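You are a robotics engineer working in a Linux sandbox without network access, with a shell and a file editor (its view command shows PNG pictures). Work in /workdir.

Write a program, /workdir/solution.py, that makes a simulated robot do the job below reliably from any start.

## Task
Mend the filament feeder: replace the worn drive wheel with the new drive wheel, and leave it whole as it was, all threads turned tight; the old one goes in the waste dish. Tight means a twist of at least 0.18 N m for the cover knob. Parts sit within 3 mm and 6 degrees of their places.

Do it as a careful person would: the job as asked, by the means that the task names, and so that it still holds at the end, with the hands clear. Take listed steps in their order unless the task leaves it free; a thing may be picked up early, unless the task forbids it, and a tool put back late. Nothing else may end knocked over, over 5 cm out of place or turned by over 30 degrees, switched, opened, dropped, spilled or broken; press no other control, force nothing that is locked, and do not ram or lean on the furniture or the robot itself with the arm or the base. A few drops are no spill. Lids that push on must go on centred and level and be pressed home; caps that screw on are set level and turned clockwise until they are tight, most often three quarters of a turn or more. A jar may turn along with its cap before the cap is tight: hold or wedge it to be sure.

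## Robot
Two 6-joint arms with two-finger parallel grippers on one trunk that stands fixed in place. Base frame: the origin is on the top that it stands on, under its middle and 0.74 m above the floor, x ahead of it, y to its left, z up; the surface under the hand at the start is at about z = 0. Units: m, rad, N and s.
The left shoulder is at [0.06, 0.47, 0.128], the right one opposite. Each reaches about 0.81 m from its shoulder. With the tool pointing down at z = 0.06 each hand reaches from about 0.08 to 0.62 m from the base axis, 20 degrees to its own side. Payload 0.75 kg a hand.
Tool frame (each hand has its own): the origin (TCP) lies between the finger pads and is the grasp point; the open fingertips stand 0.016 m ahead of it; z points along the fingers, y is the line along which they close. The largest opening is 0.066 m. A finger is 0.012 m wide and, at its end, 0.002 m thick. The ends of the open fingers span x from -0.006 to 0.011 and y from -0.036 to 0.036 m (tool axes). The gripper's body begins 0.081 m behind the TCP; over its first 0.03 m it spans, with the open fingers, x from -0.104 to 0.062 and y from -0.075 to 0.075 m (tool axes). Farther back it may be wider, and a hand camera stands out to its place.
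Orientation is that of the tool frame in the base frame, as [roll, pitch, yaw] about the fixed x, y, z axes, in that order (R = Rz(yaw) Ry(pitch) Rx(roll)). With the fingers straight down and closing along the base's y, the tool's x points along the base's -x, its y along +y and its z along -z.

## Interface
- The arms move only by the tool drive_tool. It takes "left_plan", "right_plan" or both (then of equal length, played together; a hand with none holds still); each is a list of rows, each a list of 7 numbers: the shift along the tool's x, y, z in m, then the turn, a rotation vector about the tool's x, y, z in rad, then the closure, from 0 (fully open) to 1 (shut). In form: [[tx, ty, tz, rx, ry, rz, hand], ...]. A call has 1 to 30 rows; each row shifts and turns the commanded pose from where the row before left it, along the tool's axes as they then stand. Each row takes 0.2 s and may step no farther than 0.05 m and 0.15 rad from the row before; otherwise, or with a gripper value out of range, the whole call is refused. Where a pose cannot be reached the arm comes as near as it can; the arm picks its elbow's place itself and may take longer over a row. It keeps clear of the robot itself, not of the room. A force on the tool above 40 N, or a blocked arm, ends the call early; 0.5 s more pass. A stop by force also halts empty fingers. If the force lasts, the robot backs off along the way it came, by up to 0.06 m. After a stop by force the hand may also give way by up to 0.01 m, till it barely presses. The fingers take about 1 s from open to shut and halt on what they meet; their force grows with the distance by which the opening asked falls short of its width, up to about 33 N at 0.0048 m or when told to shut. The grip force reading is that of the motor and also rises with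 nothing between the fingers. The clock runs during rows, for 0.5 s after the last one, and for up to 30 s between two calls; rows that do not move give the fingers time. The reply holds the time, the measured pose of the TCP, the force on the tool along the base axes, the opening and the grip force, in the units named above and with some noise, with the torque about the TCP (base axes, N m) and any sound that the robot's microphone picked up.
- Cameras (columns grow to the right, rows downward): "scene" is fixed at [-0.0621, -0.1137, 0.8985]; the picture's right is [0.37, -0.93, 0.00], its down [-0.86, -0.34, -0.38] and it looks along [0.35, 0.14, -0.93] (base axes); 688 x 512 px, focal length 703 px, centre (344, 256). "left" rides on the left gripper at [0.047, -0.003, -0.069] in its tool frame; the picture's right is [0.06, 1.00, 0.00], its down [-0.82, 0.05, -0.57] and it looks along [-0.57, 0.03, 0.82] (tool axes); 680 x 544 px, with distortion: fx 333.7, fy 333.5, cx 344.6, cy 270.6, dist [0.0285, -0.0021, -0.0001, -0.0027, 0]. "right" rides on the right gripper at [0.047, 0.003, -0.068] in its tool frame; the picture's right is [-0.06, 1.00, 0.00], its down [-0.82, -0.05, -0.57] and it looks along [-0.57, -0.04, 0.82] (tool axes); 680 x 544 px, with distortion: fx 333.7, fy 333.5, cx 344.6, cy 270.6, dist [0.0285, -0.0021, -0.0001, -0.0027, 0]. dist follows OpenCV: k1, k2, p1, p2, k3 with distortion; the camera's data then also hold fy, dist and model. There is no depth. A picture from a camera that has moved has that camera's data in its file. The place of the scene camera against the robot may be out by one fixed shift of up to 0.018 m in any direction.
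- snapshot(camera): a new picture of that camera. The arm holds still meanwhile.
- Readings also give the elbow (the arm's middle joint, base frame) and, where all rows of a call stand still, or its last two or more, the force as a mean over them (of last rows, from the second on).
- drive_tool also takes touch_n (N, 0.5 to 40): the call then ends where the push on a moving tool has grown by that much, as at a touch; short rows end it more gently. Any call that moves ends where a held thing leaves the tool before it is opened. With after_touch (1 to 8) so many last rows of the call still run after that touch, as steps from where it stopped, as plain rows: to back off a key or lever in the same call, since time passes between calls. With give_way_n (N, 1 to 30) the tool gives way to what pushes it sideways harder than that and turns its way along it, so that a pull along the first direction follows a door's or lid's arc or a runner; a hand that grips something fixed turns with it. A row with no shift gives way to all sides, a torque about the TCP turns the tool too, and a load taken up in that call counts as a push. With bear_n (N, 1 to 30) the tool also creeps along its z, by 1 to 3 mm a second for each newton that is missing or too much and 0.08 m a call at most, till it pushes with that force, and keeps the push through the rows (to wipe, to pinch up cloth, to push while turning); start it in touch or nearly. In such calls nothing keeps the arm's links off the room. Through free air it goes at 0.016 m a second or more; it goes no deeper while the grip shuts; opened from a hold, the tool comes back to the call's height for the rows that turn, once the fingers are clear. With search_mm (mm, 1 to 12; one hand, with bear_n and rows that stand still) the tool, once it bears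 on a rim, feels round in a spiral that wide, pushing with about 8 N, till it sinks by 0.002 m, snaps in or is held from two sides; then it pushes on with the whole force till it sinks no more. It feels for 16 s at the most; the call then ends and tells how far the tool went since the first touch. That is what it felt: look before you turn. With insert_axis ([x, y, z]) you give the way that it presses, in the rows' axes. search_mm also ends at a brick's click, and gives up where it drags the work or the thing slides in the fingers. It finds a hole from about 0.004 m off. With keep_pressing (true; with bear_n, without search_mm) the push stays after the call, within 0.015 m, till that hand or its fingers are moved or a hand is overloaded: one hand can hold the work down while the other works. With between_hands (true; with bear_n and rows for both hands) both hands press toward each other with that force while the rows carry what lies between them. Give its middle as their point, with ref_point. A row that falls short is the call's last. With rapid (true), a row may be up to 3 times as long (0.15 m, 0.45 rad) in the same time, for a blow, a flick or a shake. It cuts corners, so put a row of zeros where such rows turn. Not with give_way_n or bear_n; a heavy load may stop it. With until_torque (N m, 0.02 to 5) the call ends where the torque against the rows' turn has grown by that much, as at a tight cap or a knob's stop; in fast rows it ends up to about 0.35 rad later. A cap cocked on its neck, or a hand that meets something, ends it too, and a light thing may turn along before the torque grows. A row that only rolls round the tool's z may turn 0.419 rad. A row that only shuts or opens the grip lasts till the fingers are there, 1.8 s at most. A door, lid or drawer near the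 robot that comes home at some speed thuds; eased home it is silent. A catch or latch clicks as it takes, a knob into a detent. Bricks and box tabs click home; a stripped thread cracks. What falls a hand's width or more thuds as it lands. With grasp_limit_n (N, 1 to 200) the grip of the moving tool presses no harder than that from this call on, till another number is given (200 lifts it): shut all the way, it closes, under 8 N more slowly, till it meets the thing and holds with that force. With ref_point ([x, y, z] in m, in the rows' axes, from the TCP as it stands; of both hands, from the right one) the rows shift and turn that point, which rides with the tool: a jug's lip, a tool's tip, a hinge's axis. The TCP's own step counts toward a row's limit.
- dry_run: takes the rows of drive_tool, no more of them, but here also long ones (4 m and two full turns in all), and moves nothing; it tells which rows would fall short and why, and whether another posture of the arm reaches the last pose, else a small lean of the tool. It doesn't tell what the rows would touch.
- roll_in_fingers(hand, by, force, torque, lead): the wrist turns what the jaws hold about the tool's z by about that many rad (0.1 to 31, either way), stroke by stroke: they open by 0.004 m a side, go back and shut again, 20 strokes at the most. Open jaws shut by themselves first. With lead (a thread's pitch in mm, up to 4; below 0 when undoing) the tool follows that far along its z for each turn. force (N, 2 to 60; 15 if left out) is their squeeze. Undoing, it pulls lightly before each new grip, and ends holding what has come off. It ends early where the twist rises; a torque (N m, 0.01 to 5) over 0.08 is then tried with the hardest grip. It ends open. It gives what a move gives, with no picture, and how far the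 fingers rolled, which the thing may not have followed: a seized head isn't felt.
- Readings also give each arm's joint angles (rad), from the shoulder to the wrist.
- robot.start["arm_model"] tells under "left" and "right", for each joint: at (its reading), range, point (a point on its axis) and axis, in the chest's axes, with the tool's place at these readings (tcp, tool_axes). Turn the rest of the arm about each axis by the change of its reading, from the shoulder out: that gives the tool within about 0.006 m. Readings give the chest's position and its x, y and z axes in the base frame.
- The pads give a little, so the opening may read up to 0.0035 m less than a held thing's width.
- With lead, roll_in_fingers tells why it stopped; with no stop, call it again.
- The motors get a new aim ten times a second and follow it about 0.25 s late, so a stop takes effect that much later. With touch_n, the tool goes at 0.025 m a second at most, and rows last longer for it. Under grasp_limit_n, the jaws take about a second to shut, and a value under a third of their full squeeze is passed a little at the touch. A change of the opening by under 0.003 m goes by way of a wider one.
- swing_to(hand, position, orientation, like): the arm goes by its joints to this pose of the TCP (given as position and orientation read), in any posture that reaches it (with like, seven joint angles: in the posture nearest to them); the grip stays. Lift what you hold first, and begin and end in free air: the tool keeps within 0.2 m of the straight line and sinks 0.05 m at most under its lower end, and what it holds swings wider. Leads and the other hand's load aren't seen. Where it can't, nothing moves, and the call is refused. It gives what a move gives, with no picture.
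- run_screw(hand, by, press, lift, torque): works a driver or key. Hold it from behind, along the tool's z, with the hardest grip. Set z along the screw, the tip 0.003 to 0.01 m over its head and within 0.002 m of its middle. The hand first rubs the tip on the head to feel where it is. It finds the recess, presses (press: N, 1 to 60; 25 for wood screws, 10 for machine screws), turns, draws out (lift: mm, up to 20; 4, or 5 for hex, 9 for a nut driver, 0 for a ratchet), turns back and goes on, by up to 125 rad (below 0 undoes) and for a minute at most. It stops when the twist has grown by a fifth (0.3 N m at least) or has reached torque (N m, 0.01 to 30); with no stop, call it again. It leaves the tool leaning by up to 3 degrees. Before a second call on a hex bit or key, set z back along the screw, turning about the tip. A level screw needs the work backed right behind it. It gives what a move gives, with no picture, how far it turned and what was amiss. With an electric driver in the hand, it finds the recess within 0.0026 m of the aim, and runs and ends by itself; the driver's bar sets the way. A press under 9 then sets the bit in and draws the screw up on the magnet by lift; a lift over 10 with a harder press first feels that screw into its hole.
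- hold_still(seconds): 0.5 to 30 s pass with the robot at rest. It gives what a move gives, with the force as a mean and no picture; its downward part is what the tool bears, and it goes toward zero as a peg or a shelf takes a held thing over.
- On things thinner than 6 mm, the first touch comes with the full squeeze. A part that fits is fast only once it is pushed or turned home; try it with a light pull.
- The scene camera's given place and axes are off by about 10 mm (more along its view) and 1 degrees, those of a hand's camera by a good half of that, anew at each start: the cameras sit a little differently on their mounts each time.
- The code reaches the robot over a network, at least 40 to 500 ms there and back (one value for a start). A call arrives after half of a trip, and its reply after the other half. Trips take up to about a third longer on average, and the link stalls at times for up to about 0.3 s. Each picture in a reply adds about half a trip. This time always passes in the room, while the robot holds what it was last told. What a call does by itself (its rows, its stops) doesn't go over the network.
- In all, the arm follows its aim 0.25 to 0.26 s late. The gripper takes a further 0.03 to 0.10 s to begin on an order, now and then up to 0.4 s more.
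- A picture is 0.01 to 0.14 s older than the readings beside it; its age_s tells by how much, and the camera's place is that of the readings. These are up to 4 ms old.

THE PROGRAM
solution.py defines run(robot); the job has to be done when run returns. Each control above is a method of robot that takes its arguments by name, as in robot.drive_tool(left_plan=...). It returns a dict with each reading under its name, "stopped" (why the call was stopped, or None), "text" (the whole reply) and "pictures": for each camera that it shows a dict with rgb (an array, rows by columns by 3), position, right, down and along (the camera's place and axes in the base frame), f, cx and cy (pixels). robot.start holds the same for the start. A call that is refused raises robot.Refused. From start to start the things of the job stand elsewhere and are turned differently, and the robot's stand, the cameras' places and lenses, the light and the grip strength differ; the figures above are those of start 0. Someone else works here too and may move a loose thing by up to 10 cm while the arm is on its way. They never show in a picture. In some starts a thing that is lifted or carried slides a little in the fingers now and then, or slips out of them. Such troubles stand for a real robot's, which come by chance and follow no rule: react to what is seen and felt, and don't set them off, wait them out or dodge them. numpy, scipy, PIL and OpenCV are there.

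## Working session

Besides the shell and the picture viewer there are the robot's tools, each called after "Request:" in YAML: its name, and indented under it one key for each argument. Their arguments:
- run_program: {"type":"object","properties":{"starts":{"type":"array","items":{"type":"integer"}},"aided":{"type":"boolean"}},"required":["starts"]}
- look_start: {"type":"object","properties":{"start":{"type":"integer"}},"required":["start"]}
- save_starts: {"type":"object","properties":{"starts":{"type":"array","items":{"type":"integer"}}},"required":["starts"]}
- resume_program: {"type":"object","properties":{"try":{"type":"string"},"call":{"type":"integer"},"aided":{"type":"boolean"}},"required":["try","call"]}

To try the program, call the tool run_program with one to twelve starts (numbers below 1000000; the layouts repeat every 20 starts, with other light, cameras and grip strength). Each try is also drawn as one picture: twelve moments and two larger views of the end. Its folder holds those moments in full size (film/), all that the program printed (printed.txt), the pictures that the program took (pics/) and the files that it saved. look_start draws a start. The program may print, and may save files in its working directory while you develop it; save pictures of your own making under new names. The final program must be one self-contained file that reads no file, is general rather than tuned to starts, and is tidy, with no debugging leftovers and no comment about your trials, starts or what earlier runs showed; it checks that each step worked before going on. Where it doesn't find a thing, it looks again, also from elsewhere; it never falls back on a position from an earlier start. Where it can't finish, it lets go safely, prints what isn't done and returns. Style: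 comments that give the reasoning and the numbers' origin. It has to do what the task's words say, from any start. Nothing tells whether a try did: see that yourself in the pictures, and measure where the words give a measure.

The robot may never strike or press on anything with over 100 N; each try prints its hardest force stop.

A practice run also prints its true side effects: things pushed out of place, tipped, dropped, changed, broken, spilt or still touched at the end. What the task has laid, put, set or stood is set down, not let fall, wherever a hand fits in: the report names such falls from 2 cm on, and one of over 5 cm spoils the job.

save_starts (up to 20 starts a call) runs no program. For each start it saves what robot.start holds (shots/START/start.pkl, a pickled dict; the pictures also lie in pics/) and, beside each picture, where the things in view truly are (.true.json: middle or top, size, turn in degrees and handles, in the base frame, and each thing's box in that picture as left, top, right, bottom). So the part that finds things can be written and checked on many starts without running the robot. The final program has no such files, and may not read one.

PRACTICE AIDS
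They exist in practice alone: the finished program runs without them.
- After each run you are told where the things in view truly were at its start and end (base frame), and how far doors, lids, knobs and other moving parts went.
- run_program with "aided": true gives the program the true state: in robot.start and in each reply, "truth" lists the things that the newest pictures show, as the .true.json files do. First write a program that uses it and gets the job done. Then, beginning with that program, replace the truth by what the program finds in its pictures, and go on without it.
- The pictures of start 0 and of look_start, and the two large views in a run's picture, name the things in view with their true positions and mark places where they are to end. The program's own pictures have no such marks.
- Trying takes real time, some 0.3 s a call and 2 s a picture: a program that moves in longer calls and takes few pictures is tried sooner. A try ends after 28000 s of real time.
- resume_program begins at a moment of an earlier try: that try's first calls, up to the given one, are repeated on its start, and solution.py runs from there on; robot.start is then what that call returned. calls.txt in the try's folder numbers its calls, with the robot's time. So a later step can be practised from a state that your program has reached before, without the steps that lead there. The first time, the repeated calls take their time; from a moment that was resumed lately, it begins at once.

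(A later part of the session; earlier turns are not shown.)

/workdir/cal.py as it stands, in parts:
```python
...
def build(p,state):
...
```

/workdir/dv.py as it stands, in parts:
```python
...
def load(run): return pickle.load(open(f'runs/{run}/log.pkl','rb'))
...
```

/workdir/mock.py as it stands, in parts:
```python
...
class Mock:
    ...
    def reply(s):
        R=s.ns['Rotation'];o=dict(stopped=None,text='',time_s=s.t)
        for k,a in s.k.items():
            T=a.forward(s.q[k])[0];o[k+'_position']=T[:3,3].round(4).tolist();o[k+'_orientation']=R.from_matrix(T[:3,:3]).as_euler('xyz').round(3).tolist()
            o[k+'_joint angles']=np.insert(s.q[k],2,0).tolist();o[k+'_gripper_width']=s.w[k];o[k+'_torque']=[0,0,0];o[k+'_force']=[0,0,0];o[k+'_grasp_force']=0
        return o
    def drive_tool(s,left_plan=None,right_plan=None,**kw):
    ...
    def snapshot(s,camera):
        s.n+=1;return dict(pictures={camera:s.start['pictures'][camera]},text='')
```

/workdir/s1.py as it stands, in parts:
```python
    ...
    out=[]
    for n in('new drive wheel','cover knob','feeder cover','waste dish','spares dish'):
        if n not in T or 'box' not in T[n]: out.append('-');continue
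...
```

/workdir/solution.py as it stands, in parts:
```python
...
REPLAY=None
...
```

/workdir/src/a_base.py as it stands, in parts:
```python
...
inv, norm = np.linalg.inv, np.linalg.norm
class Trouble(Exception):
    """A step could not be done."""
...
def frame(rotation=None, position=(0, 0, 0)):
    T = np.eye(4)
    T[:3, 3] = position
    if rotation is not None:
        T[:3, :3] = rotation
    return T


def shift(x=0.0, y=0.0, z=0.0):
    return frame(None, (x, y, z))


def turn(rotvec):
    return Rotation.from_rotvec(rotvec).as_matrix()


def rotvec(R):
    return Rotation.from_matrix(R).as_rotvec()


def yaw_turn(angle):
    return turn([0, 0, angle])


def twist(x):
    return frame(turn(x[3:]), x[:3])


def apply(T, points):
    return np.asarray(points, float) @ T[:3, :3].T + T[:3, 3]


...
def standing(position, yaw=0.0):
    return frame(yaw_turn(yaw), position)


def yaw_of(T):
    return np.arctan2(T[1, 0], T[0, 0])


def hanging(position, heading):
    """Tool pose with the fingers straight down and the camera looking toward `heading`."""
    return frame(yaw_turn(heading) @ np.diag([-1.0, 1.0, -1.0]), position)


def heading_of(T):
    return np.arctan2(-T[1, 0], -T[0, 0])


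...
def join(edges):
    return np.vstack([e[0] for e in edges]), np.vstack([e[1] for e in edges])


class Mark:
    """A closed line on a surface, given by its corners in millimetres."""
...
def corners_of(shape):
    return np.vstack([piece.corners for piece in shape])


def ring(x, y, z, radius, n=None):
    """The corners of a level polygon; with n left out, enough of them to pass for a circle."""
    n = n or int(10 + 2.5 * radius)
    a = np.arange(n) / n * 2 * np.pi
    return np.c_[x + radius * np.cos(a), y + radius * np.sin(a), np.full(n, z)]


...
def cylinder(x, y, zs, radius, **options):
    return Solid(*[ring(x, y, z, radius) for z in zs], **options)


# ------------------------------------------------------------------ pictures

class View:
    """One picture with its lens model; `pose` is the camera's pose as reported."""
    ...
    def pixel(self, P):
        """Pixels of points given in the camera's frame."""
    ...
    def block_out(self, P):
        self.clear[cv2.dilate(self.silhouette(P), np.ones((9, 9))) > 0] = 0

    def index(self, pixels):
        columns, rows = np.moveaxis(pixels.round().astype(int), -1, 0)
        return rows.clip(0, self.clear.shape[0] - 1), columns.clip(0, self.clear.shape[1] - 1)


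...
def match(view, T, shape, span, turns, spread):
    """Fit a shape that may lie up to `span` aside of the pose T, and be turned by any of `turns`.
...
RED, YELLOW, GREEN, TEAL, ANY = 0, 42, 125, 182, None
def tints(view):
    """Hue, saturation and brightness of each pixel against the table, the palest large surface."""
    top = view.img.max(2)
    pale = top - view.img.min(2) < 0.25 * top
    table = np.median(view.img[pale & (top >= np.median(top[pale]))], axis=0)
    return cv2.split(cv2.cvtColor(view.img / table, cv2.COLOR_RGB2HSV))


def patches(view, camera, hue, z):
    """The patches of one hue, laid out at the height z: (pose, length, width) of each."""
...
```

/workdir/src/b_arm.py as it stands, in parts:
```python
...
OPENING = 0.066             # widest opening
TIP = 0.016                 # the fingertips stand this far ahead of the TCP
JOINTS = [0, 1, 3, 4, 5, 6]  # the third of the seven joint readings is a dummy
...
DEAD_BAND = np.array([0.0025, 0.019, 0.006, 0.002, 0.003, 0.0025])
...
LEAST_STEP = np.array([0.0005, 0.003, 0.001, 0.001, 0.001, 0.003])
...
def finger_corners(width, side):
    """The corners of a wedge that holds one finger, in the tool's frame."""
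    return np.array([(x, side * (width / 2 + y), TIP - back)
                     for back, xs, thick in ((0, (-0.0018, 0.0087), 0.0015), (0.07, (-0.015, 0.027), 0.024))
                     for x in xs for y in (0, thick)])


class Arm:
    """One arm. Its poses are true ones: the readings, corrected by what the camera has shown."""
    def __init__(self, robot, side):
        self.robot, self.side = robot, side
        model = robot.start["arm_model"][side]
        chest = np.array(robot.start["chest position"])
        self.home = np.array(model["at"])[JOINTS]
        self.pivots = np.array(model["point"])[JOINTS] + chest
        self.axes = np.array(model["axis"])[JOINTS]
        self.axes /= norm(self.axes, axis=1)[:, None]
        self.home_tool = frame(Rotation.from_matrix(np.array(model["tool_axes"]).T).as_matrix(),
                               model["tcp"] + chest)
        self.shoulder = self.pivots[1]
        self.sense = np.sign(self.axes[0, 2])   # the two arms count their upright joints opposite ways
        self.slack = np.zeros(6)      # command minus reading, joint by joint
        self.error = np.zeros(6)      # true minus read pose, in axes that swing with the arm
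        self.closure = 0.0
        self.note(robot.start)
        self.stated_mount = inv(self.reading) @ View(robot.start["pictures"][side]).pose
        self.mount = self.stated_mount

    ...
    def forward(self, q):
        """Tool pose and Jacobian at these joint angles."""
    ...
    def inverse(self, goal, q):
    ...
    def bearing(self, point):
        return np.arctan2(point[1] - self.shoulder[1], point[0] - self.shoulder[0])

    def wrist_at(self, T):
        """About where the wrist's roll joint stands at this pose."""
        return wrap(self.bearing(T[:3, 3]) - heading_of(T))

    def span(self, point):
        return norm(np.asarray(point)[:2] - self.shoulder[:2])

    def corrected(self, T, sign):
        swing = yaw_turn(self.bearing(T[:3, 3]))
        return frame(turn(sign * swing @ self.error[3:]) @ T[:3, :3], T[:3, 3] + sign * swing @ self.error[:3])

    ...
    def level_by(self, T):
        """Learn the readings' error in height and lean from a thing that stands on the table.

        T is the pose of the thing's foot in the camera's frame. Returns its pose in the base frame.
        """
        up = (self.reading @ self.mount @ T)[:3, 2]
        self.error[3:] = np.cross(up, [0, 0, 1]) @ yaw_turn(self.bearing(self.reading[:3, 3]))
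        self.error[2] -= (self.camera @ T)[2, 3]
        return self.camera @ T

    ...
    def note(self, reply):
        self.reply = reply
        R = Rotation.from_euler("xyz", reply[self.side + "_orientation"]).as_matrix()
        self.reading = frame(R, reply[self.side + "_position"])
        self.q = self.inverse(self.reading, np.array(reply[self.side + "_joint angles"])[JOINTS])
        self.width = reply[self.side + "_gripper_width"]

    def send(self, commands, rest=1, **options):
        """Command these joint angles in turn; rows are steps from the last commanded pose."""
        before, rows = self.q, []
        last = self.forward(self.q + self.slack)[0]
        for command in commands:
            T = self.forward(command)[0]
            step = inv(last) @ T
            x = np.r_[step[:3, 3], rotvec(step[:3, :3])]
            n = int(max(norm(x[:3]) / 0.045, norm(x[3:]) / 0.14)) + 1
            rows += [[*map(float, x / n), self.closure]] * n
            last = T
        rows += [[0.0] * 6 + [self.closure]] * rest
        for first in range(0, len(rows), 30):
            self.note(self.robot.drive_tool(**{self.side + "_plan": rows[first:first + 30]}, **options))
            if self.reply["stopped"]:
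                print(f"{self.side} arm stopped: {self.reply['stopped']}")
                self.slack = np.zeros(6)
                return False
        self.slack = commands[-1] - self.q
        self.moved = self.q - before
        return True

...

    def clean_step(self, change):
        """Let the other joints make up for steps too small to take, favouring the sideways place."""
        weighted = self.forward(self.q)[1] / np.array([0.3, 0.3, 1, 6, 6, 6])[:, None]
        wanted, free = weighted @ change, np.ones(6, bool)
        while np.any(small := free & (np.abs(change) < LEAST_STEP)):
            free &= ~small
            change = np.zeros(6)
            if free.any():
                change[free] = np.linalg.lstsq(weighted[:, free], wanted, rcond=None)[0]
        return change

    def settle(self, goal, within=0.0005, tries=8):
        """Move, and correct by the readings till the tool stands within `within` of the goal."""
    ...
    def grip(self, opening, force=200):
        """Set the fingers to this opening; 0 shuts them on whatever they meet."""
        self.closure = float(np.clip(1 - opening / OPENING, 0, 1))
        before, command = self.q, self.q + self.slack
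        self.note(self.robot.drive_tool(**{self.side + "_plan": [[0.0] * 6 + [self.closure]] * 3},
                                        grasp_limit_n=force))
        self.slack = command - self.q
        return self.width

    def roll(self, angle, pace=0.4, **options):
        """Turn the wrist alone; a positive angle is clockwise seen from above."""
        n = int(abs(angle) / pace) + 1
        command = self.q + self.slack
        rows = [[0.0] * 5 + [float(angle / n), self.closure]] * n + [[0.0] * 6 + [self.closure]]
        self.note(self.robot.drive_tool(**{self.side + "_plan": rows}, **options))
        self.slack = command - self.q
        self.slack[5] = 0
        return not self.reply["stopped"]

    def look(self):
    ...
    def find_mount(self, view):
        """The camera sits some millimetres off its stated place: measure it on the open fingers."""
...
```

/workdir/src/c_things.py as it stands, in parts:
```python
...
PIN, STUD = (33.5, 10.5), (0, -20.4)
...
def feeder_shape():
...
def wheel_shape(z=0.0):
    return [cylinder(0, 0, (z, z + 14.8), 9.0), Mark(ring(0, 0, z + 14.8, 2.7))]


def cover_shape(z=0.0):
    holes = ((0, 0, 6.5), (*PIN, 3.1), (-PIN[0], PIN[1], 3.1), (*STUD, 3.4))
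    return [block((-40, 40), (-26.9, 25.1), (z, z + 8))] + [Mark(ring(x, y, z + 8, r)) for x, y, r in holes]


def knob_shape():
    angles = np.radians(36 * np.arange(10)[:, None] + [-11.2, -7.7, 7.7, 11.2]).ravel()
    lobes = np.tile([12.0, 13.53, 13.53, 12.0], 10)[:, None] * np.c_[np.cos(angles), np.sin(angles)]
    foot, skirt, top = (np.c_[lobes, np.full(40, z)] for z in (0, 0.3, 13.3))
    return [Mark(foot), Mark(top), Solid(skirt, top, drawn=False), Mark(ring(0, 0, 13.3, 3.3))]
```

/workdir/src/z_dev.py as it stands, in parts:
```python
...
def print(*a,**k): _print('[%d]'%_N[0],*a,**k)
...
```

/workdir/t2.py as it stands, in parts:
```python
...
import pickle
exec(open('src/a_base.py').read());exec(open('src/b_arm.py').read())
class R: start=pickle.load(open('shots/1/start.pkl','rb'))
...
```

```bash
cd /workdir && python3 - <<'E'
s=open('src/b_arm.py').read()
a=s.index("    def send(self");b=s.index("    def clean_step")
new='''    def drive(self, rows, **options):
        self.note(self.robot.drive_tool(**{self.side + "_plan": rows}, **options))
        return not self.reply["stopped"]

    def send(self, commands):
        """Command these joint angles in turn; rows are steps from the last commanded pose."""
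        last, rows = self.forward(self.q + self.slack)[0], []
        for command in commands:
            T = self.forward(command)[0]
            step = inv(last) @ T
            x = np.r_[step[:3, 3], rotvec(step[:3, :3])]
            n = int(max(norm(x[:3]) / 0.045, norm(x[3:]) / 0.14)) + 1
            rows += [[*map(float, x / n), self.closure]] * n
            last = T
        rows.append([0.0] * 6 + [self.closure])
        for first in range(0, len(rows), 30):
            if not self.drive(rows[first:first + 30]):
                self.slack = np.zeros(6)
                raise Trouble(f"the {self.side} arm stopped: {self.reply['stopped']}")
        self.slack = commands[-1] - self.q

    def between(self, start, goal, step=0.025):
        """Poses on the straight way. The wrist has no half turn to spare, so it may go the long way round."""
        yaw = np.diff([self.bearing(T[:3, 3]) - self.wrist_at(T) for T in (start, goal)])[0]
        way, lean = goal[:3, 3] - start[:3, 3], rotvec(yaw_turn(-yaw) @ goal[:3, :3] @ start[:3, :3].T)
        n = int(max(norm(way) / step, (abs(yaw) + norm(lean)) / 0.12)) + 1
        return [frame(yaw_turn(share * yaw) @ turn(share * lean) @ start[:3, :3], start[:3, 3] + share * way)
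                for share in np.arange(1, n + 1) / n]

    def move(self, goal, step=0.025):
        """Go straight to a true pose, each joint being led by its dead band."""
        poses = self.between(self.reading, self.corrected(goal, -1), step)
        before, q, commands = self.q, self.q, []
        for T in poses:
            change = self.inverse(T, q) - q
            if len(poses) == 1:
                change = self.clean_step(change)
            lead = np.sign(change) * (np.abs(change) * len(poses) > LEAST_STEP)
            q = q + change
            commands.append(q + lead * DEAD_BAND)
        self.send(commands)
        # A joint that slid all the way trails by just its dead band: that keeps the count true.
        sliding = lead * (self.q - before) > np.maximum(2 * LEAST_STEP, 0.6 * np.abs(q - before))
        self.slack = np.where(sliding & ~self.touching, lead * DEAD_BAND, self.slack)

    def lower(self, depth, step=0.003):
        """Go straight down by up to `depth`, and tell whether something stopped the tool."""
        top, self.touching = self.pose, np.True_
        try:
            for down in np.arange(step, depth + step, step):
                before = self.pose[2, 3]
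                self.move(shift(z=-down) @ top)
                if before - self.pose[2, 3] < step / 3 and self.pose[2, 3] - top[2, 3] + down > 0.004:
                    return True
            return False
        finally:
            self.touching = np.False_

    def ease(self):
        """Stop pushing: command the joints to where they are."""
        self.send([self.q])

'''
s=s[:a]+new+s[b:]
s=s.replace('''        before, command = self.q, self.q + self.slack
        self.note(self.robot.drive_tool(**{self.side + "_plan": [[0.0] * 6 + [self.closure]] * 3},
                                        grasp_limit_n=force))
''','''        command = self.q + self.slack
        self.drive([[0.0] * 6 + [self.closure]] * 2, grasp_limit_n=force)
''')
s=s.replace('''        self.note(self.robot.drive_tool(**{self.side + "_plan": rows}, **options))
        self.slack = command - self.q
        self.slack[5] = 0
        return not self.reply["stopped"]
''','''        done = self.drive(rows, **options)
        self.slack = (command - self.q) * done
        self.slack[5] = 0
        return done
''')
s=s.replace("        self.closure = 0.0\n","        self.closure = 0.0\n        self.touching = np.False_\n")
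open('src/b_arm.py','w').write(s)
E
cat >> src/c_things.py <<'E'


def dish_shape(height):
    return [Mark([(x, y, height) for x, y in ((-60, -50), (60, -50), (60, 50), (-60, 50))])]


def pole_shape():
    return [Mark(ring(0, 0, z, 60 if z < 50 else 24, 12)) for z in range(0, 500, 25)]


class Thing:
    """Something on the table. `pose` is that of its foot, as last seen."""

    def __init__(self, name, shape, size, hues=()):
        self.name, self.shape, self.size, self.hues = name, shape, np.array(size) / 1000, hues
        self.pose = None

    def candidates(self, view, camera, z=0.0):
        """Poses of the patches that have its colour and size, the nearest to its last place first."""
        for hue in self.hues:
            found = []
            for pose, *sides in patches(view, camera, hue, z + 0.6 * self.size[2]):
                excess, allowed = sides - self.size[:2], 0.0035 + 0.06 * self.size[1]
                # Seen aslant, a thing's height adds to its length.
                if np.all(excess > -allowed) and np.all(excess < allowed + np.array([self.size[2], 0])):
                    found.append(pose)
            last = np.zeros(2) if self.pose is None else self.pose[:2, 3]
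            yield from sorted(found, key=lambda pose: norm(pose[:2, 3] - last))

    def gap_to(self, points):
        """How far these points lie outside its outline, seen from above."""
        return norm(np.maximum(np.abs(apply(inv(self.pose), points)[..., :2]) - self.size[:2] / 2, 0), axis=-1)


class Part(Thing):
    """A part of the feeder.

    seat: its foot in the feeder's frame; free: the height from which it is clear of its pegs;
    holes: where those go through it; pinch: where the fingertips take it; width: the opening
    read when it is held; turns: the turns at which it looks different;
    headings: those of the hand, against the feeder, at which the fingers have room there.
    """

    def __init__(self, name, shape, size, hues, place, *, seat, free, holes, pinch, width, turns, headings):
        super().__init__(name, shape, size, hues)
        self.place, self.seat, self.free = place, np.array(seat) / 1000, free / 1000
        self.holes = np.array([(*hole, 0) for hole in holes]) / 1000
        self.grasp, self.width = np.array(pinch) / 1000 + [0, 0, TIP], width / 1000
        self.turns, self.headings = np.radians(turns), np.radians(headings)
E
cat > src/d_job.py <<'E'


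# ------------------------------------------------------------------ the job

TRAVEL = 0.15       # height of the TCP at which hand and load clear the feeder
REACH = 0.55        # level distance from the shoulder up to which a hand works well pointing down
WRIST = 2.85        # the roll joint ends at 3.05 rad
ALL_ROUND = np.radians(np.arange(0, 360, 12))
FEEDER, TABLE, HAND, WASTE = "on the feeder", "on the table", "in the hand", "in the waste dish"


def hand_boxes(opening):
    """Boxes round the fingers, the camera and the gripper's body: low and high corners in the tool's frame."""
    half = opening / 2
    return np.array([((-0.007, -half - 0.004, 0.008), (0.011, half + 0.004, TIP)),
                     ((-0.008, -half - 0.011, -0.012), (0.017, half + 0.011, 0.008)),
                     ((-0.016, -half - 0.026, -0.081), (0.030, half + 0.026, -0.012)),
                     ((0.025, -0.025, -0.13), (0.085, 0.025, -0.052)),
                     ((-0.115, -0.075, -0.3), (0.07, 0.075, -0.081))])


class Job:
    def __init__(self, robot):
        self.robot = robot
        self.arms = [Arm(robot, side) for side in ("left", "right")]
        self.arm = None         # the arm at work; the other one is parked
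        self.held = None        # the part in its fingers
        self.in_hand = None     # that part's pose in the tool's frame
        self.scene_shift = np.zeros(3)

        wheel = dict(seat=(0, 0, 60.3), free=77, holes=[(0, 0)], pinch=(0, 0, 4), width=17.5,
                     turns=[0], headings=[90, -90])
        self.worn = Part("worn wheel", wheel_shape(), (18, 18, 15), [ANY], FEEDER, **wheel)
        self.new = Part("new wheel", wheel_shape(), (18, 18, 15), [YELLOW, ANY], TABLE, **wheel)
        self.cover = Part("cover", cover_shape(), (80, 52, 8), [TEAL], FEEDER, seat=(0, 0, 78), free=99.5,
                          holes=[STUD, PIN, (-PIN[0], PIN[1])], pinch=(0, -0.9, 1.5), width=51.6,
                          turns=[-4, 0, 4, 176, 180, 184], headings=[0, 180])
        self.knob = Part("knob", knob_shape(), (27, 27, 13), [YELLOW], FEEDER, seat=(*STUD, 86), free=99.5,
                         holes=[(0, 0)], pinch=(0, 0, 3.5), width=25.4,
                         turns=range(0, 36, 6), headings=range(0, 360, 12))
        self.parts = [self.worn, self.new, self.cover, self.knob]
        self.feeder = Thing("feeder", None, (108, 88, 100))
        self.waste = Thing("waste dish", dish_shape(22), (120, 100, 22), [RED])
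        self.spares = Thing("spares dish", dish_shape(13), (120, 100, 13), [GREEN])
        self.pole = Thing("pole", pole_shape(), (120, 120, 500))
        self.pole.pose = np.eye(4)
        self.bare_feeder = feeder_shape()
        self.put(self.new, TABLE)

    def put(self, part, place):
        """Note where a part is now, and what the feeder then looks like."""
        part.place, self.held = place, part if place == HAND else None
        self.feeder.shape = list(self.bare_feeder)
        if FEEDER in (self.worn.place, self.new.place):
            self.feeder.shape += wheel_shape(60.3)
        if self.cover.place == FEEDER:
            self.feeder.shape += cover_shape(78)
        if self.knob.place == FEEDER:
            self.feeder.shape.append(cylinder(*STUD, (86, 105), 14.5, drawn=False))

    def lying(self, but=None):
        """The things known to stand on the table."""
        things = [self.pole, self.feeder, self.waste, self.spares]
        things += [part for part in self.parts if part.place in (TABLE, WASTE)]
        return [thing for thing in things if thing.pose is not None and thing is not but]

    # ---- keeping clear

    def clearance(self, poses, things, opening=OPENING):
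        """The least distance between the hand, at any of these poses, and these things."""
        points = np.vstack([apply(thing.pose, piece.points[::5]) for thing in things for piece in thing.shape])
        low, high = hand_boxes(opening).transpose(1, 0, 2)[:, :, None]
        local = [apply(inv(T), points) for T in poses]
        return min(np.maximum(low - P, P - high).max(2).min() for P in local)

    def best_heading(self, headings, poses, things, opening=OPENING):
        """The heading at which the hand's poses(heading) have room, with the wrist near its middle."""
        def merit(heading):
            wrist = max(abs(self.arm.wrist_at(T)) for T in poses(heading))
            return min(self.clearance(poses(heading), things, opening), 0.03) - 0.002 * wrist - (wrist > WRIST)

        return max(headings, key=merit)

    def travel(self, goal):
        """Rise to the travel height and go over to a pose's place, round the pole."""
        arm = self.arm
        if arm.pose[2, 3] < TRAVEL - 0.01:
            arm.move(shift(z=TRAVEL - arm.pose[2, 3]) @ arm.pose)
        route = [shift(z=max(0, TRAVEL - goal[2, 3])) @ goal]
        if self.clearance(arm.between(arm.pose, route[0]), [self.pole]) < 0.02:
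            hub = (0.23, np.sign(arm.shoulder[1]) * 0.1, TRAVEL)
            headings = [np.clip(arm.wrist_at(T), -2.5, 2.5) + arm.bearing(hub) - arm.bearing(T[:3, 3])
                        for T in (arm.pose, goal)]
            route = [hanging(hub, arm.bearing(hub) - np.clip(wrist, -WRIST, WRIST)) for wrist in headings] + route
        for T in route:
            arm.move(T, 0.035)

    def hover(self, place):
        def at(heading):
            return [hanging((*place[:2], TRAVEL), heading)]

        self.travel(at(self.best_heading(ALL_ROUND, at, [self.pole]))[0])

    def use(self, arm):
        """Let this arm work; the other waits at its own side, out of the way and out of the scene picture."""
        if self.arm not in (arm, None):
            side = np.sign(self.arm.shoulder[1])
            self.travel(hanging((0.3, side * 0.47, 0.16), -side * 0.8))
        self.arm = arm

    def arm_for(self, *places):
        """The arm that reaches all these places best, or None."""
        arm = min(self.arms, key=lambda arm: max(arm.span(place) for place in places))
        return arm if max(arm.span(place) for place in places) < REACH else None

    def nearest_arm(self, place):
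        return min(self.arms, key=lambda arm: arm.span(place))

    # ---- looking

    def overview(self):
        """A scene picture, with the dishes' places brought up to date from it."""
        view = View(self.robot.snapshot(camera="scene")["pictures"]["scene"])
        view.pose = shift(*self.scene_shift) @ view.pose
        for dish in (self.waste, self.spares):
            dish.pose = next(filter(self.at_hand, dish.candidates(view, view.pose)), dish.pose)
        return view

    def at_hand(self, pose):
        return pose[0, 3] > -0.05 and abs(pose[1, 3]) < 0.45 and self.nearest_arm(pose[:3, 3]).span(pose[:3, 3]) < 0.7

    def survey(self):
        for arm in self.arms:
            self.use(arm)
            self.use(None)
            ok = arm.find_mount(arm.look())
            print("mount", ok, arm.gap(arm.stated_mount, arm.mount))
        self.table = view = self.overview()
        for cover in filter(self.at_hand, self.cover.candidates(view, view.pose, 0.078)):
            for knob in self.knob.candidates(view, view.pose, 0.086):
                x, y = apply(inv(cover), knob[:3, 3])[:2]
                if abs(x) < 0.01 and 0.01 < abs(y) < 0.03:
                    self.feeder.pose = cover @ standing((0, 0, 0), np.pi * (y > 0))
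        if self.feeder.pose is None:
            raise Trouble("the feeder was not found")
        self.new.pose = next(self.loose_candidates(self.new, view, view.pose), None)
        seen = self.feeder.pose[:3, 3]
        self.visit_feeder()
        self.scene_shift = self.feeder.pose[:3, 3] - seen
        for thing in (self.waste, self.spares, self.new, self.table):
            if thing.pose is not None:
                thing.pose = shift(*self.scene_shift) @ thing.pose
        print("scene shift", self.scene_shift)

    def loose_candidates(self, part, view, camera):
        """Places where a part may lie, leaving out what is known to be something else."""
        others = [other.pose[:3, 3] for other in self.parts if other is not part and other in self.lying()]
        view.block_out(apply(inv(camera) @ self.feeder.pose, corners_of(self.feeder.shape)))
        for pose in filter(self.at_hand, part.candidates(view, camera)):
            if all(norm(pose[:2, 3] - other[:2]) > 0.02 for other in others):
                yield pose

    def look(self):
        """A hand picture with the fingers and their load masked; the load is measured on the way."""
        arm, part = self.arm, self.held
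        view, tool = arm.look(), inv(arm.mount)
        if part:
            T, share = match(view, tool @ self.in_hand, part.shape, 0.004, [0], [0.005] * 3 + [0.1] * 3)
            print(f"  in hand {part.name} {share:.2f}", arm.gap(self.in_hand, arm.mount @ T) * [1e3, 1e3, 1e3, 57, 57, 57])
            if share > 0.6:
                self.in_hand = arm.mount @ T
            view.block_out(apply(tool @ self.in_hand, corners_of(part.shape)))
        for side in (-1, 1):
            view.block_out(apply(tool, finger_corners(arm.width, side)))
        return view

    def sight(self, thing, view, span=0.004, turns=(0,)):
        """Measure a standing thing that is within `span` of its last place; tell whether it is there."""
        arm = self.arm
        T, share = match(view, inv(arm.camera) @ thing.pose, thing.shape, span, turns, [0.02] * 3 + [0.1] * 3)
        seen = arm.camera @ T
        print(f"  sight {thing.name} {share:.2f}", arm.gap(thing.pose, seen) * [1e3, 1e3, 1e3, 57, 57, 57])
        # The readings lean by up to 6 degrees and are up to 15 mm out in height.
        if share < 0.62 or seen[2, 2] < np.cos(0.15) or abs(seen[2, 3]) > 0.02:
            return False
        seen = arm.level_by(T)
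        thing.pose = standing(seen[:3, 3], yaw_of(seen))
        return True

    def check_feeder(self, view=None):
        view = view or self.look()
        if not (self.sight(self.feeder, view) or self.sight(self.feeder, view, 0.025, np.radians(range(-12, 13, 4)))):
            raise Trouble("the feeder is not where it was")

    def visit_feeder(self):
        self.use(self.nearest_arm(self.feeder.pose[:3, 3]))
        self.hover(self.feeder.pose[:3, 3])
        if not self.sight(self.feeder, self.look(), 0.055, np.radians(range(-8, 9, 4))):
            raise Trouble("the feeder is not where it was")

    def seek(self, part, arm):
        self.use(arm)
        self.hover(part.pose[:3, 3])
        view = self.look()
        for dish in (self.waste, self.spares):
            dish.pose = next(dish.candidates(view, arm.camera), dish.pose)
        for part.pose in [*self.loose_candidates(part, view, arm.camera)][:3] + [part.pose]:
            if self.sight(part, view, 0.008, part.turns):
                return
        raise Trouble(f"the {part.name} is not where it was")

    # ---- taking

    def seat_of(self, part, rise=0.0):
        return self.feeder.pose @ shift(*part.seat) @ shift(z=rise)

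    def close_on(self, part, heading, measure):
        """Come down round a part, measuring it afresh at each height, and shut the fingers on it."""
        arm = self.arm

        def grasp(height):
            return hanging(apply(part.pose, part.grasp + [0, 0, height]), yaw_of(part.pose) + heading)

        self.travel(grasp(0))
        arm.grip(min(OPENING, part.width + 0.013))
        for height in (0.04, 0.018, 0.006):
            arm.move(grasp(height))
            measure()
        arm.move(grasp(0))
        print("  grasp miss", arm.gap(grasp(0), arm.pose) * [1e3, 1e3, 1e3, 57, 57, 57])
        self.look()
        self.take_hold(part)

    def take_hold(self, part):
        arm = self.arm
        if abs(arm.grip(0) - part.width) > 0.003:
            raise Trouble(f"the fingers missed the {part.name}")
        print("  width", arm.width)
        self.in_hand = inv(arm.pose) @ part.pose
        self.in_hand[1, 3] -= apply(self.in_hand, part.grasp)[1]     # the fingers centre it
        self.put(part, HAND)

    def pull_off(self, part):
        arm = self.arm
        top = arm.pose
        for rise in (0.004, 0.010, part.free - part.seat[2] + 0.008):
            arm.move(shift(z=rise) @ top, 0.004)
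            print("  pulled", arm.gap(top, arm.pose) * 1000, arm.width, arm.reply[arm.side + "_force"])
            self.check_feeder()

    def take_off(self, part):
        def measure():
            self.check_feeder()
            part.pose = self.seat_of(part)

        part.pose = self.seat_of(part)
        heading = self.heading_at_feeder(part)
        self.close_on(part, heading, measure)
        self.pull_off(part)

    def heading_at_feeder(self, part):
        place, yaw = self.seat_of(part)[:3, 3] + part.grasp, yaw_of(self.feeder.pose)
        return self.best_heading(part.headings, lambda heading: [hanging(place, yaw + heading)], [self.pole])

    def pick_up(self, part, arm):
        def measure():
            if not self.sight(part, self.look(), 0.006):
                raise Trouble(f"the {part.name} is not where it was")

        self.seek(part, arm)
        headings = {self.cover: part.headings, self.knob: np.radians(range(18, 360, 36))}.get(part, ALL_ROUND)
        if part is self.cover:
            headings = [self.heading_at_feeder(part)]
        place, yaw = apply(part.pose, part.grasp), yaw_of(part.pose)
        heading = self.best_heading(headings, lambda heading: [hanging(place, yaw + heading)],
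                                    self.lying(but=part), part.width + 0.013)
        self.close_on(part, heading, measure)

    # ---- putting

    def holding(self, place, heading):
        """The tool's pose that has the held part upright with its foot at this place."""
        return standing(place, heading - heading_of(inv(self.in_hand))) @ inv(self.in_hand)

    def free_spot(self, part, arms):
        """Bare table that these arms reach, with room for the part and for the hand."""
        spots = np.array([(x, y, 0) for x in np.arange(0.08, 0.45, 0.01) for y in np.arange(-0.34, 0.35, 0.01)])
        radius = norm(part.size[:2]) / 2
        spans = np.array([norm(spots[:, :2] - arm.shoulder[:2], axis=1) for arm in arms])
        room = np.min([thing.gap_to(spots) - radius for thing in self.lying(but=part)]
                      + [norm(spots - tall.pose[:3, 3], axis=1) - 0.11 for tall in (self.feeder, self.pole)], axis=0)
        # The scene picture shows the table's edge, and whatever else may lie about.
        _, saturation, brightness = tints(self.table)
        bare = (saturation < 0.2) & (brightness > 0.5) & (self.table.clear > 0)
        rim = spots[:, None] + ring(0, 0, 0, radius + 0.02, 16)
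        share = bare[self.table.index(self.table.pixel(apply(inv(self.table.pose), rim)))].mean(1)
        merit = (np.minimum(room, 0.035) + 0.1 * share - (spans.max(0) > REACH - 0.005)
                 - 0.02 * np.abs(spans - 0.36).max(0) - 0.01 * norm(spots - self.feeder.pose[:3, 3], axis=1))
        print("  spot", spots[merit.argmax()], "room", room[merit.argmax()], "bare", share[merit.argmax()])
        return spots[merit.argmax()]

    def set_down(self, part, spot, place):
        arm = self.arm
        heading = self.best_heading(ALL_ROUND, lambda heading: [self.holding(spot, heading)],
                                    self.lying(), part.width + 0.013)
        self.travel(self.holding(spot, heading))
        arm.move(self.holding(spot + [0, 0, 0.04], heading))
        self.look()
        arm.move(self.holding(spot + [0, 0, 0.012], heading), 0.01)
        touched = arm.lower(0.03)
        print("  set down", touched, (arm.pose @ self.in_hand)[:3, 3])
        self.let_go(part, place)
        arm.move(shift(z=0.04) @ arm.pose)
        self.look()

    def let_go(self, part, place):
        arm = self.arm
        arm.ease()
        foot = arm.pose @ self.in_hand
        part.pose = standing((*foot[:2, 3], 0), yaw_of(foot))
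        arm.grip(min(OPENING, part.width + 0.013))
        self.put(part, place)

    def put_aside(self, part, arms):
        self.overview()
        self.set_down(part, self.free_spot(part, arms), TABLE)

    def discard(self, part):
        self.overview()
        self.hover(self.waste.pose[:3, 3])
        self.waste.pose = next(self.waste.candidates(self.look(), self.arm.camera), self.waste.pose)
        self.set_down(part, self.waste.pose[:3, 3] + [0, 0, 0.004], WASTE)

    def slip_on(self, part, heading):
        """Bring the held part's holes over their pegs, and lower it on them."""
        arm, top = self.arm, part.free - part.seat[2]

        def over(gap):
            return self.holding(self.seat_of(part, top + gap)[:3, 3], yaw_of(self.feeder.pose) + heading)

        def offset():
            """How far the holes are from their pegs, and the part above its seat."""
            T = inv(self.seat_of(part)) @ arm.pose @ self.in_hand
            return norm((apply(T, part.holes) - part.holes)[:, :2], axis=1).max(), T[2, 3]

        if part is self.cover:
            heading = heading_of(inv(self.in_hand))
        self.travel(over(0.03))
        for gap in (0.03, 0.016, 0.009, 0.005, 0.003, 0.002, 0.002, 0.002, 0.002):
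            arm.move(over(gap), 0.012)
            self.check_feeder()
            print("  offset", gap, np.array(offset()) * 1000 - [0, top * 1000])
            if gap <= 0.003 and offset()[0] < 0.0004:
                break
        touched = arm.lower(offset()[1] + 0.008)
        print("  lowered", touched, np.array(offset()) * 1000)
        self.check_feeder()
        print("  seen", np.array(offset()) * 1000)
        return offset()[1]

    def press(self, force):
        arm = self.arm
        before = arm.pose
        arm.drive([[0.0] * 6 + [arm.closure]] * 10, bear_n=force)
        print("  pressed", arm.gap(before, arm.pose) * 1000, arm.reply[arm.side + "_force"])

    def fit(self, part):
        arm = self.arm
        for attempt in range(3):
            left = self.slip_on(part, self.heading_at_feeder(part))
            if left < part.free - part.seat[2] - 0.004:
                break
        self.press(10)
        self.check_feeder()
        self.let_go(part, FEEDER)
        self.check_feeder()
        arm.move(shift(z=0.03) @ arm.pose, 0.01)
        self.check_feeder()

    # ---- the knob

    def stroke_range(self):
        """The heading, against the feeder, from which half a turn anticlockwise has most room."""
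        place, yaw = self.seat_of(self.knob)[:3, 3] + self.knob.grasp, yaw_of(self.feeder.pose)
        return self.best_heading(ALL_ROUND, lambda first: [hanging(place, yaw + first + angle)
                                                           for angle in np.linspace(0, np.pi, 9)], [self.pole])

    def measure_knob(self):
        """Measure the feeder, and return how far the knob stands above the cover."""
        arm, knob, view = self.arm, self.knob, self.look()
        self.check_feeder(view)
        guess = inv(arm.camera) @ self.seat_of(knob, self.rise)
        T, share = match(view, guess, knob.shape, 0.004, knob.turns, [0.001, 0.001, 0.01, 0.01, 0.01, 0.3])
        T = inv(self.seat_of(knob)) @ arm.camera @ T
        print(f"  knob {share:.2f}", T[:3, 3] * 1000, np.degrees(yaw_of(T)) % 36)
        if share > 0.6:
            self.rise = T[2, 3]
        knob.pose = self.seat_of(knob, self.rise) @ standing((0, 0, 0), yaw_of(T))

    def centre_on_knob(self, heading):
        self.measure_knob()
        goal = hanging(self.knob.pose[:3, 3] + self.knob.grasp, yaw_of(self.feeder.pose) + heading)
        self.arm.settle(goal, 0.0006, 4)
        print("  centred", self.arm.gap(goal, self.arm.pose) * [1e3, 1e3, 1e3, 57, 57, 57])

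    def unscrew(self):
        arm, knob = self.arm, self.knob
        self.rise = 0.0
        first = self.stroke_range()
        self.travel(hanging(self.seat_of(knob)[:3, 3], yaw_of(self.feeder.pose) + first))
        arm.grip(0.038)
        for height in (0.03, 0.012, 0.005):
            arm.move(hanging(self.seat_of(knob, height)[:3, 3] + knob.grasp, yaw_of(self.feeder.pose) + first))
            self.measure_knob()
        for stroke in range(16):
            self.centre_on_knob(first)
            before = arm.pose
            arm.grip(0)
            middle = arm.pose
            arm.roll(-np.pi)
            print("stroke", stroke, arm.width, arm.gap(before, middle)[:3] * 1000, arm.gap(before, arm.pose)[:3] * 1000,
                  arm.reply[arm.side + "_torque"])
            arm.grip(0.038)
            arm.roll(np.pi)
        self.centre_on_knob(first)
        self.take_hold(knob)
        self.pull_off(knob)

    def screw(self):
        arm, knob = self.arm, self.knob
        first = self.stroke_range() + np.pi
        for attempt in range(3):
            self.rise = self.slip_on(knob, first)
            if self.rise < 0.0095:
                break
        for stroke in range(20):
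            before = arm.pose
            done = arm.roll(np.pi, until_torque=0.15)
            print("stroke", stroke, done, arm.width, arm.gap(before, arm.pose) * [1e3, 1e3, 1e3, 57, 57, 57],
                  arm.reply[arm.side + "_torque"])
            if not done:
                break
            arm.ease()
            arm.grip(0.038)
            self.put(knob, FEEDER)
            arm.roll(-np.pi)
            self.centre_on_knob(first)
            arm.grip(0)
        arm.grip(0.038)
        self.measure_knob()

    def mend(self):
        feeder = self.feeder
        self.survey()
        main = self.arm
        self.unscrew()
        self.put_aside(self.knob, [main])
        self.take_off(self.cover)
        self.put_aside(self.cover, [main])
        arm = self.arm_for(feeder.pose[:3, 3], self.waste.pose[:3, 3])
        self.use(arm or main)
        self.take_off(self.worn)
        if not arm:
            self.put_aside(self.worn, self.arms)
            self.pick_up(self.worn, self.nearest_arm(self.waste.pose[:3, 3]))
        self.discard(self.worn)
        arm = self.arm_for(feeder.pose[:3, 3], self.new.pose[:3, 3])
        if not arm:
            self.pick_up(self.new, self.nearest_arm(self.new.pose[:3, 3]))
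            self.put_aside(self.new, self.arms)
        self.pick_up(self.new, arm or main)
        self.fit(self.new)
        self.pick_up(self.cover, main)
        self.fit(self.cover)
        self.pick_up(self.knob, main)
        self.screw()
        self.use(None)


def run(robot):
    Job(robot).mend()
E
cat > build.sh <<'E'
#!/bin/sh
# usage: build.sh [REPLAY tuple]
cat src/a_base.py src/b_arm.py src/c_things.py src/d_job.py > solution.py
echo "REPLAY=${1:-None}" >> solution.py
cat src/z_dev.py >> solution.py
python3 -m py_compile solution.py
E
chmod +x build.sh; ./build.sh
```

```text
(no output)
```

```bash
cd /workdir && cat > mock.py <<'E'
"""Toy stand-in for the robot: dead bands, limits, stub perception, grasp/contact/thread book-keeping."""
import pickle,json,glob,numpy as np
class Mock:
    class Refused(Exception): pass
    def __init__(s,start,ns):
        s.ns=ns;globals().update({k:v for k,v in ns.items() if not k.startswith('__') and k!='print'})
        s.start=pickle.load(open(f'/workdir/shots/{start}/start.pkl','rb'))
        T={o['name']:o for o in json.load(open(glob.glob(f'/workdir/shots/{start}/pics/*scene*.true.json')[0]))['things']}
        P=lambda n:standing((*T[n]['centre'][:2],T[n]['foot_top_z'][0]),np.radians(T[n]['yaw']))
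        F=P('filament feeder')
        s.W=dict(feeder=F,worn=F@shift(z=.0603),new=P('new drive wheel'),cover=F@shift(z=.078),knob=F@shift(0,-.0204,.086),waste=P('waste dish'),spares=P('spares dish'))
        s.G=dict(worn=(.02,.0175,.0603),new=(.02,.0175,.0603),cover=(.0175,.0516,.078),knob=(.0195,.0254,.086))
        s.k={side:Arm(s,side) for side in('left','right')}
        s.q={k:a.q.copy() for k,a in s.k.items()};s.c={k:a.q.copy() for k,a in s.k.items()}
        s.T={k:a.reading.copy() for k,a in s.k.items()};s.w={k:.066 for k in s.k};s.t=0;s.n=0;s.trace=[]
        s.rng=np.random.default_rng(start);s.hold={};s.turns=6.;s.cam=None;s.events={};s.warn=[]
        ns['match']=s.match;ns['patches']=s.patches;Arm.find_mount=lambda a,v:True
    def tool(s,k):return s.k[k].forward(s.q[k])[0]
    def match(s,view,T,shape,span,turns,spread):
        C=s.cam;G=C@T;kind={'feeder':len(shape)>10,'cover':len(shape)==5,'knob':len(shape)==4,'worn':len(shape)==2,'new':len(shape)==2}
        for n in kind:
            if kind[n] and norm(s.W[n][:2,3]-G[:2,3])<span*1.4+.006 and abs(s.W[n][2,3]-G[2,3])<.015 and s.W[n][2,:3]@G[2,:3]>.9:
                W=s.W[n].copy()
                if n in('worn','new'):W=W@standing((0,0,0),yaw_of(inv(W)@G))
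                return inv(C)@W@twist(s.rng.normal(size=6)*[1e-4,1e-4,2e-4,2e-3,2e-3,2e-3]),.9
        return T,.3
    def patches(s,view,camera,hue,z):
        L={RED:[('waste',.121,.101)],GREEN:[('spares',.121,.101)],TEAL:[('cover',.082,.053)],YELLOW:[('knob',.028,.026),('new',.02,.018)],ANY:[('worn',.02,.018),('new',.02,.018)]}[hue]
        out=[]
        for n,a,b in L:
            p=apply(inv(s.cam),s.W[n][:3,3])
            if p[2]>0 and np.all(np.abs(view.pixel(p)-view.centre)<view.centre) and view.clear[view.index(view.pixel(p))] or n in('cover','knob') and s.cam[2,3]>.5:
                q=apply(camera,p);out.append((standing((*q[:2]+s.rng.normal(size=2)*.001,0),yaw_of(s.W[n])+np.pi*s.rng.integers(2)),a,b))
        return out
    def reply(s,stopped=None):
        o=dict(stopped=stopped,text='',time_s=s.t)
        for k,a in s.k.items():
            T=s.tool(k);o[k+'_position']=T[:3,3].round(4).tolist();o[k+'_orientation']=Rotation.from_matrix(T[:3,:3]).as_euler('xyz').round(3).tolist()
            o[k+'_joint angles']=np.insert(s.q[k],2,0).tolist();o[k+'_gripper_width']=s.w[k];o[k+'_torque']=[0,0,0];o[k+'_force']=[0,0,0];o[k+'_grasp_force']=0
        return o
    def floor(s,n,p):
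        l=apply(inv(s.W['feeder']),p)-([0,-.0204,0] if n=='knob' else 0)
        if norm(l[:2])<.002:return s.G[n][2]+(max(0,6-s.turns)*.001 if n=='knob' else 0)
        if norm(l[:2])<.012:return .077 if n in('new','worn') else .0995
        for d,z in(('waste',.004),('spares',.006)):
            if np.all(np.abs(apply(inv(s.W[d]),p)[:2])<[.06,.05]):return z
        return 0
    def drive_tool(s,left_plan=None,right_plan=None,**kw):
        s.n+=1;n=0;stop=None
        for k,rows in(('left',left_plan),('right',right_plan)):
            if rows is None: continue
            a=s.k[k];assert 1<=len(rows)<=30;n=len(rows)
            lim=np.array(s.start['arm_model'][k]['range'])[JOINTS]
            for r in rows:
                r=np.array(r,float);assert np.linalg.norm(r[:3])<=.05 and 0<=r[6]<=1
                assert np.linalg.norm(r[3:6])<=(.419 if not r[:5].any() else .15),r
                s.T[k]=s.T[k]@twist(r[:6]);s.c[k]=a.inverse(s.T[k],s.c[k])
                if np.any(s.c[k]<lim[:,0]) or np.any(s.c[k]>lim[:,1]): s.warn.append(('joint limit',s.n,k,s.c[k].round(2)))
                band=DEAD_BAND*(1+.04*s.rng.normal(size=6))
                s.q[k]=np.clip(s.q[k],s.c[k]-band,s.c[k]+band);T=s.tool(k);want=.066*(1-r[6])
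                if k in s.hold and want>s.w[k]:
                    m,H=s.hold.pop(k);f=s.floor(m,s.W[m][:3,3])
                    if s.W[m][2,3]>f+.002:s.warn.append(('fell',s.n,m,s.W[m][2,3]-f))
                    s.W[m]=standing((*s.W[m][:2,3],f),yaw_of(s.W[m]))
                if k not in s.hold:
                    s.w[k]=want
                    for m,(h,w,_) in s.G.items():
                        if want<w and norm(apply(s.W[m],(0,0,h))-T[:3,3])<.005:s.hold[k]=(m,inv(T)@s.W[m]);s.w[k]=w
                else:
                    m,H=s.hold[k];p=(T@H)[:3,3];f=s.floor(m,p)
                    if m=='knob' and .085<f<.093 and (s.turns>0 or p[2]<f+.001):
                        s.turns=max(0,s.turns+r[5]/2/np.pi)
                        if s.turns>6:
                            s.turns=6
                            if 'until_torque' in kw and r[5]>0:stop='torque'
                        if s.turns>0 and p[2]>f+.003:s.warn.append(('feeder lifted by the knob',s.n))
                        s.W[m]=standing(apply(s.W['feeder'],(0,-.0204,s.floor(m,p))),yaw_of(T@H))
                        if r[5]:s.hold[k]=(m,inv(T)@s.W[m])
                    else:
                        if p[2]<f and s.W[m][2,3]>f-.003:s.q[k]=a.inverse(shift(z=f-p[2])@T,s.q[k])
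                        s.W[m]=s.tool(k)@H
                    e=s.events.get(('slip',m))
                    if e and p[2]>.1 and f==0:
                        del s.events['slip',m];s.hold.pop(k);s.w[k]=0;s.W[m]=e(s.W[m]);stop='it left the tool'
                s.trace.append((s.n,k,s.tool(k),s.w[k]))
                if stop:s.T[k]=s.tool(k);s.c[k]=s.q[k].copy();break
            for key in list(s.events):
                if key[0]=='move' and key[1] not in [h[0] for h in s.hold.values()] and s.W[key[1]][2,3]<.01 and .1<s.tool(k)[2,3] and norm(s.tool(k)[:2,3]-s.W[key[1]][:2,3])<.03:
                    D=s.events.pop(key)
                    for m in([key[1]]+[m for m in s.G if s.W[m][2,3]>.05 and key[1]=='feeder']):s.W[m]=shift(*D)@s.W[m]
        s.t+=.2*n+.8
        return s.reply(stop)
    def snapshot(s,camera):
        s.n+=1;s.t+=.4;p=s.start['pictures'][camera]
        s.cam=s.tool(camera)@s.k[camera].stated_mount if camera!='scene' else shift(.01,-.012)@View(p).pose
        return dict(pictures={camera:p},text='')
E
cat > tm.py <<'E'
import sys,mock,numpy as np,traceback
np.set_printoptions(precision=4,suppress=True,linewidth=160)
for st in map(int,[a for a in sys.argv[1:] if a.isdigit()]):
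    ns={} if '-v' in sys.argv else {'print':lambda *a,**k:None}
    exec(compile(''.join(open('src/'+f).read() for f in('a_base.py','b_arm.py','c_things.py','d_job.py')),'solution.py','exec'),ns)
    m=mock.Mock(st,ns)
    for a in sys.argv[1:]:
        if '=' in a:exec(a,dict(ns,E=m.events))
    try:ns['run'](m)
    except Exception:traceback.print_exc()
    F=np.linalg.inv(m.W['feeder']);J=ns['Job'](m)
    print(st,'calls',m.n,'time %.0f'%m.t,'turns %.1f'%m.turns,{k:((F@m.W[k])[:3,3]*1000).round().tolist() for k in('new','cover','knob')},'worn',((np.linalg.inv(m.W['waste'])@m.W['worn'])[:3,3]*1000).round(),'pole %.3f'%J.clearance([t[2] for t in m.trace[::2]],[J.pole]),m.warn[:3],flush=True)
E
time python3 tm.py 0 -v | cut -c1-170 | awk 'NR<40 || /calls|Error|spot|lowered|set down/'
```

```text
mount True [0. 0. 0. 0. 0. 0.]
mount True [0. 0. 0. 0. 0. 0.]
  sight feeder 0.90 [  9.6779 -12.338   -0.1311  -0.0023   0.1842  -0.0082]
scene shift [ 0.0102 -0.0123  0.    ]
  sight feeder 0.90 [ 0.0294  0.1585  0.0057 -0.081  -0.3231 -0.009 ]
  knob 0.90 [ 0.0564 -0.2099 -0.3146] 35.901310826893116
  sight feeder 0.90 [ 0.0619 -0.1877 -0.1454  0.128   0.2517 -0.0544]
  knob 0.90 [ 0.0143  0.341  -0.0332] 0.12739227862328387
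  sight feeder 0.90 [-0.0078  0.0459  0.1333 -0.1174 -0.1099  0.0981]
  knob 0.90 [-0.0152 -0.1616  0.0902] 0.05656131477029788
  sight feeder 0.90 [-0.3421 -0.0217 -0.2269  0.2534  0.0233  0.121 ]
  knob 0.90 [ 0.2517 -0.0377  0.3164] 35.52801307201976
  centred [-0.0835 -0.0499  0.3051 -0.0155 -0.0369 -0.0168]
stroke 0 0.0254 [ 0.   0.  -0.1] [ 0.1  0.  -0.4] [0, 0, 0]
  sight feeder 0.90 [ 0.348   0.0562  0.0694 -0.1858 -0.047   0.0401]
  knob 0.90 [-0.165  -0.0763  0.9297] 35.715188682647266
  centred [-0.3528 -0.4616 -0.9316  0.2248  0.0276  0.228 ]
stroke 1 0.0254 [0. 0. 0.] [ 0.1  0.1 -0.3] [0, 0, 0]
  sight feeder 0.90 [-0.1812 -0.2751  0.2603  0.0126  0.0639 -0.2528]
  knob 0.90 [0.2396 0.1449 0.9373] 35.56839302353567
  centred [ 0.0651 -0.0909  1.1214 -0.1038 -0.0145 -0.1462]
stroke 2 0.0254 [0.1 0.1 0. ] [0.1 0.1 0. ] [0, 0, 0]
  sight feeder 0.90 [ 0.0723  0.2958 -0.2368 -0.0992 -0.2757  0.0553]
  knob 0.90 [ 0.0102 -0.5012  1.8301] 35.257305260364035
  centred [ 0.1021  0.0103 -0.3368  0.1971  0.0248 -0.1448]
stroke 3 0.0254 [0. 0. 0.] [-0.1  0.2  0. ] [0, 0, 0]
  sight feeder 0.90 [-0.0005 -0.1802  0.3699  0.0798  0.3364  0.1828]
  knob 0.90 [-0.1706  0.1847  1.5857] 35.28323494646812
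  centred [ 0.034  -0.1137  0.4477 -0.1005 -0.0213 -0.0992]
stroke 4 0.0254 [0. 0. 0.] [ 0.1 -0.3  0.4] [0, 0, 0]
  sight feeder 0.90 [ 0.1172  0.139   0.1568 -0.0135 -0.2347 -0.273 ]
  knob 0.90 [ 0.0639 -0.248   2.3544] 35.00733176322905
  centred [ 0.0191 -0.1013 -0.7487  0.018   0.0667 -0.0542]
stroke 5 0.0254 [0. 0. 0.] [0. 0. 0.] [0, 0, 0]
  sight feeder 0.90 [-0.0233 -0.0539 -0.7256 -0.1076  0.1731 -0.0418]
  knob 0.90 [-0.0221 -0.0321  3.2745] 34.60547829015066
  centred [-0.2761 -0.2388 -0.9176  0.1255 -0.1064 -0.0123]
stroke 6 0.0254 [-0.1  0.   0. ] [0.  0.1 0. ] [0, 0, 0]
  sight feeder 0.90 [-0.0864  0.0879  0.4102  0.1997 -0.0763  0.1093]
  spot [0.08 0.14 0.  ] room 0.03689223670641818 bare 1.0
  set down True [0.08   0.1401 0.0005]
  spot [0.39 0.32 0.  ] room 0.062261143590470726 bare 1.0
  set down True [0.39   0.3199 0.0002]
  set down True [ 0.2926 -0.1054  0.0036]
  lowered True [0.3477 0.1677]
  lowered True [ 0.517  -0.1079]
  lowered False [ 0.2385 -9.7306]
0 calls 462 time 624 turns 0.5 {'new': [-0.0, 0.0, 60.0], 'cover': [0.0, -0.0, 78.0], 'knob': [0.0, -20.0, 92.0]} worn [-1. -0.  4.] pole 0.028 []
real	0m7.788s
user	0m6.089s
sys	0m0.373s
```

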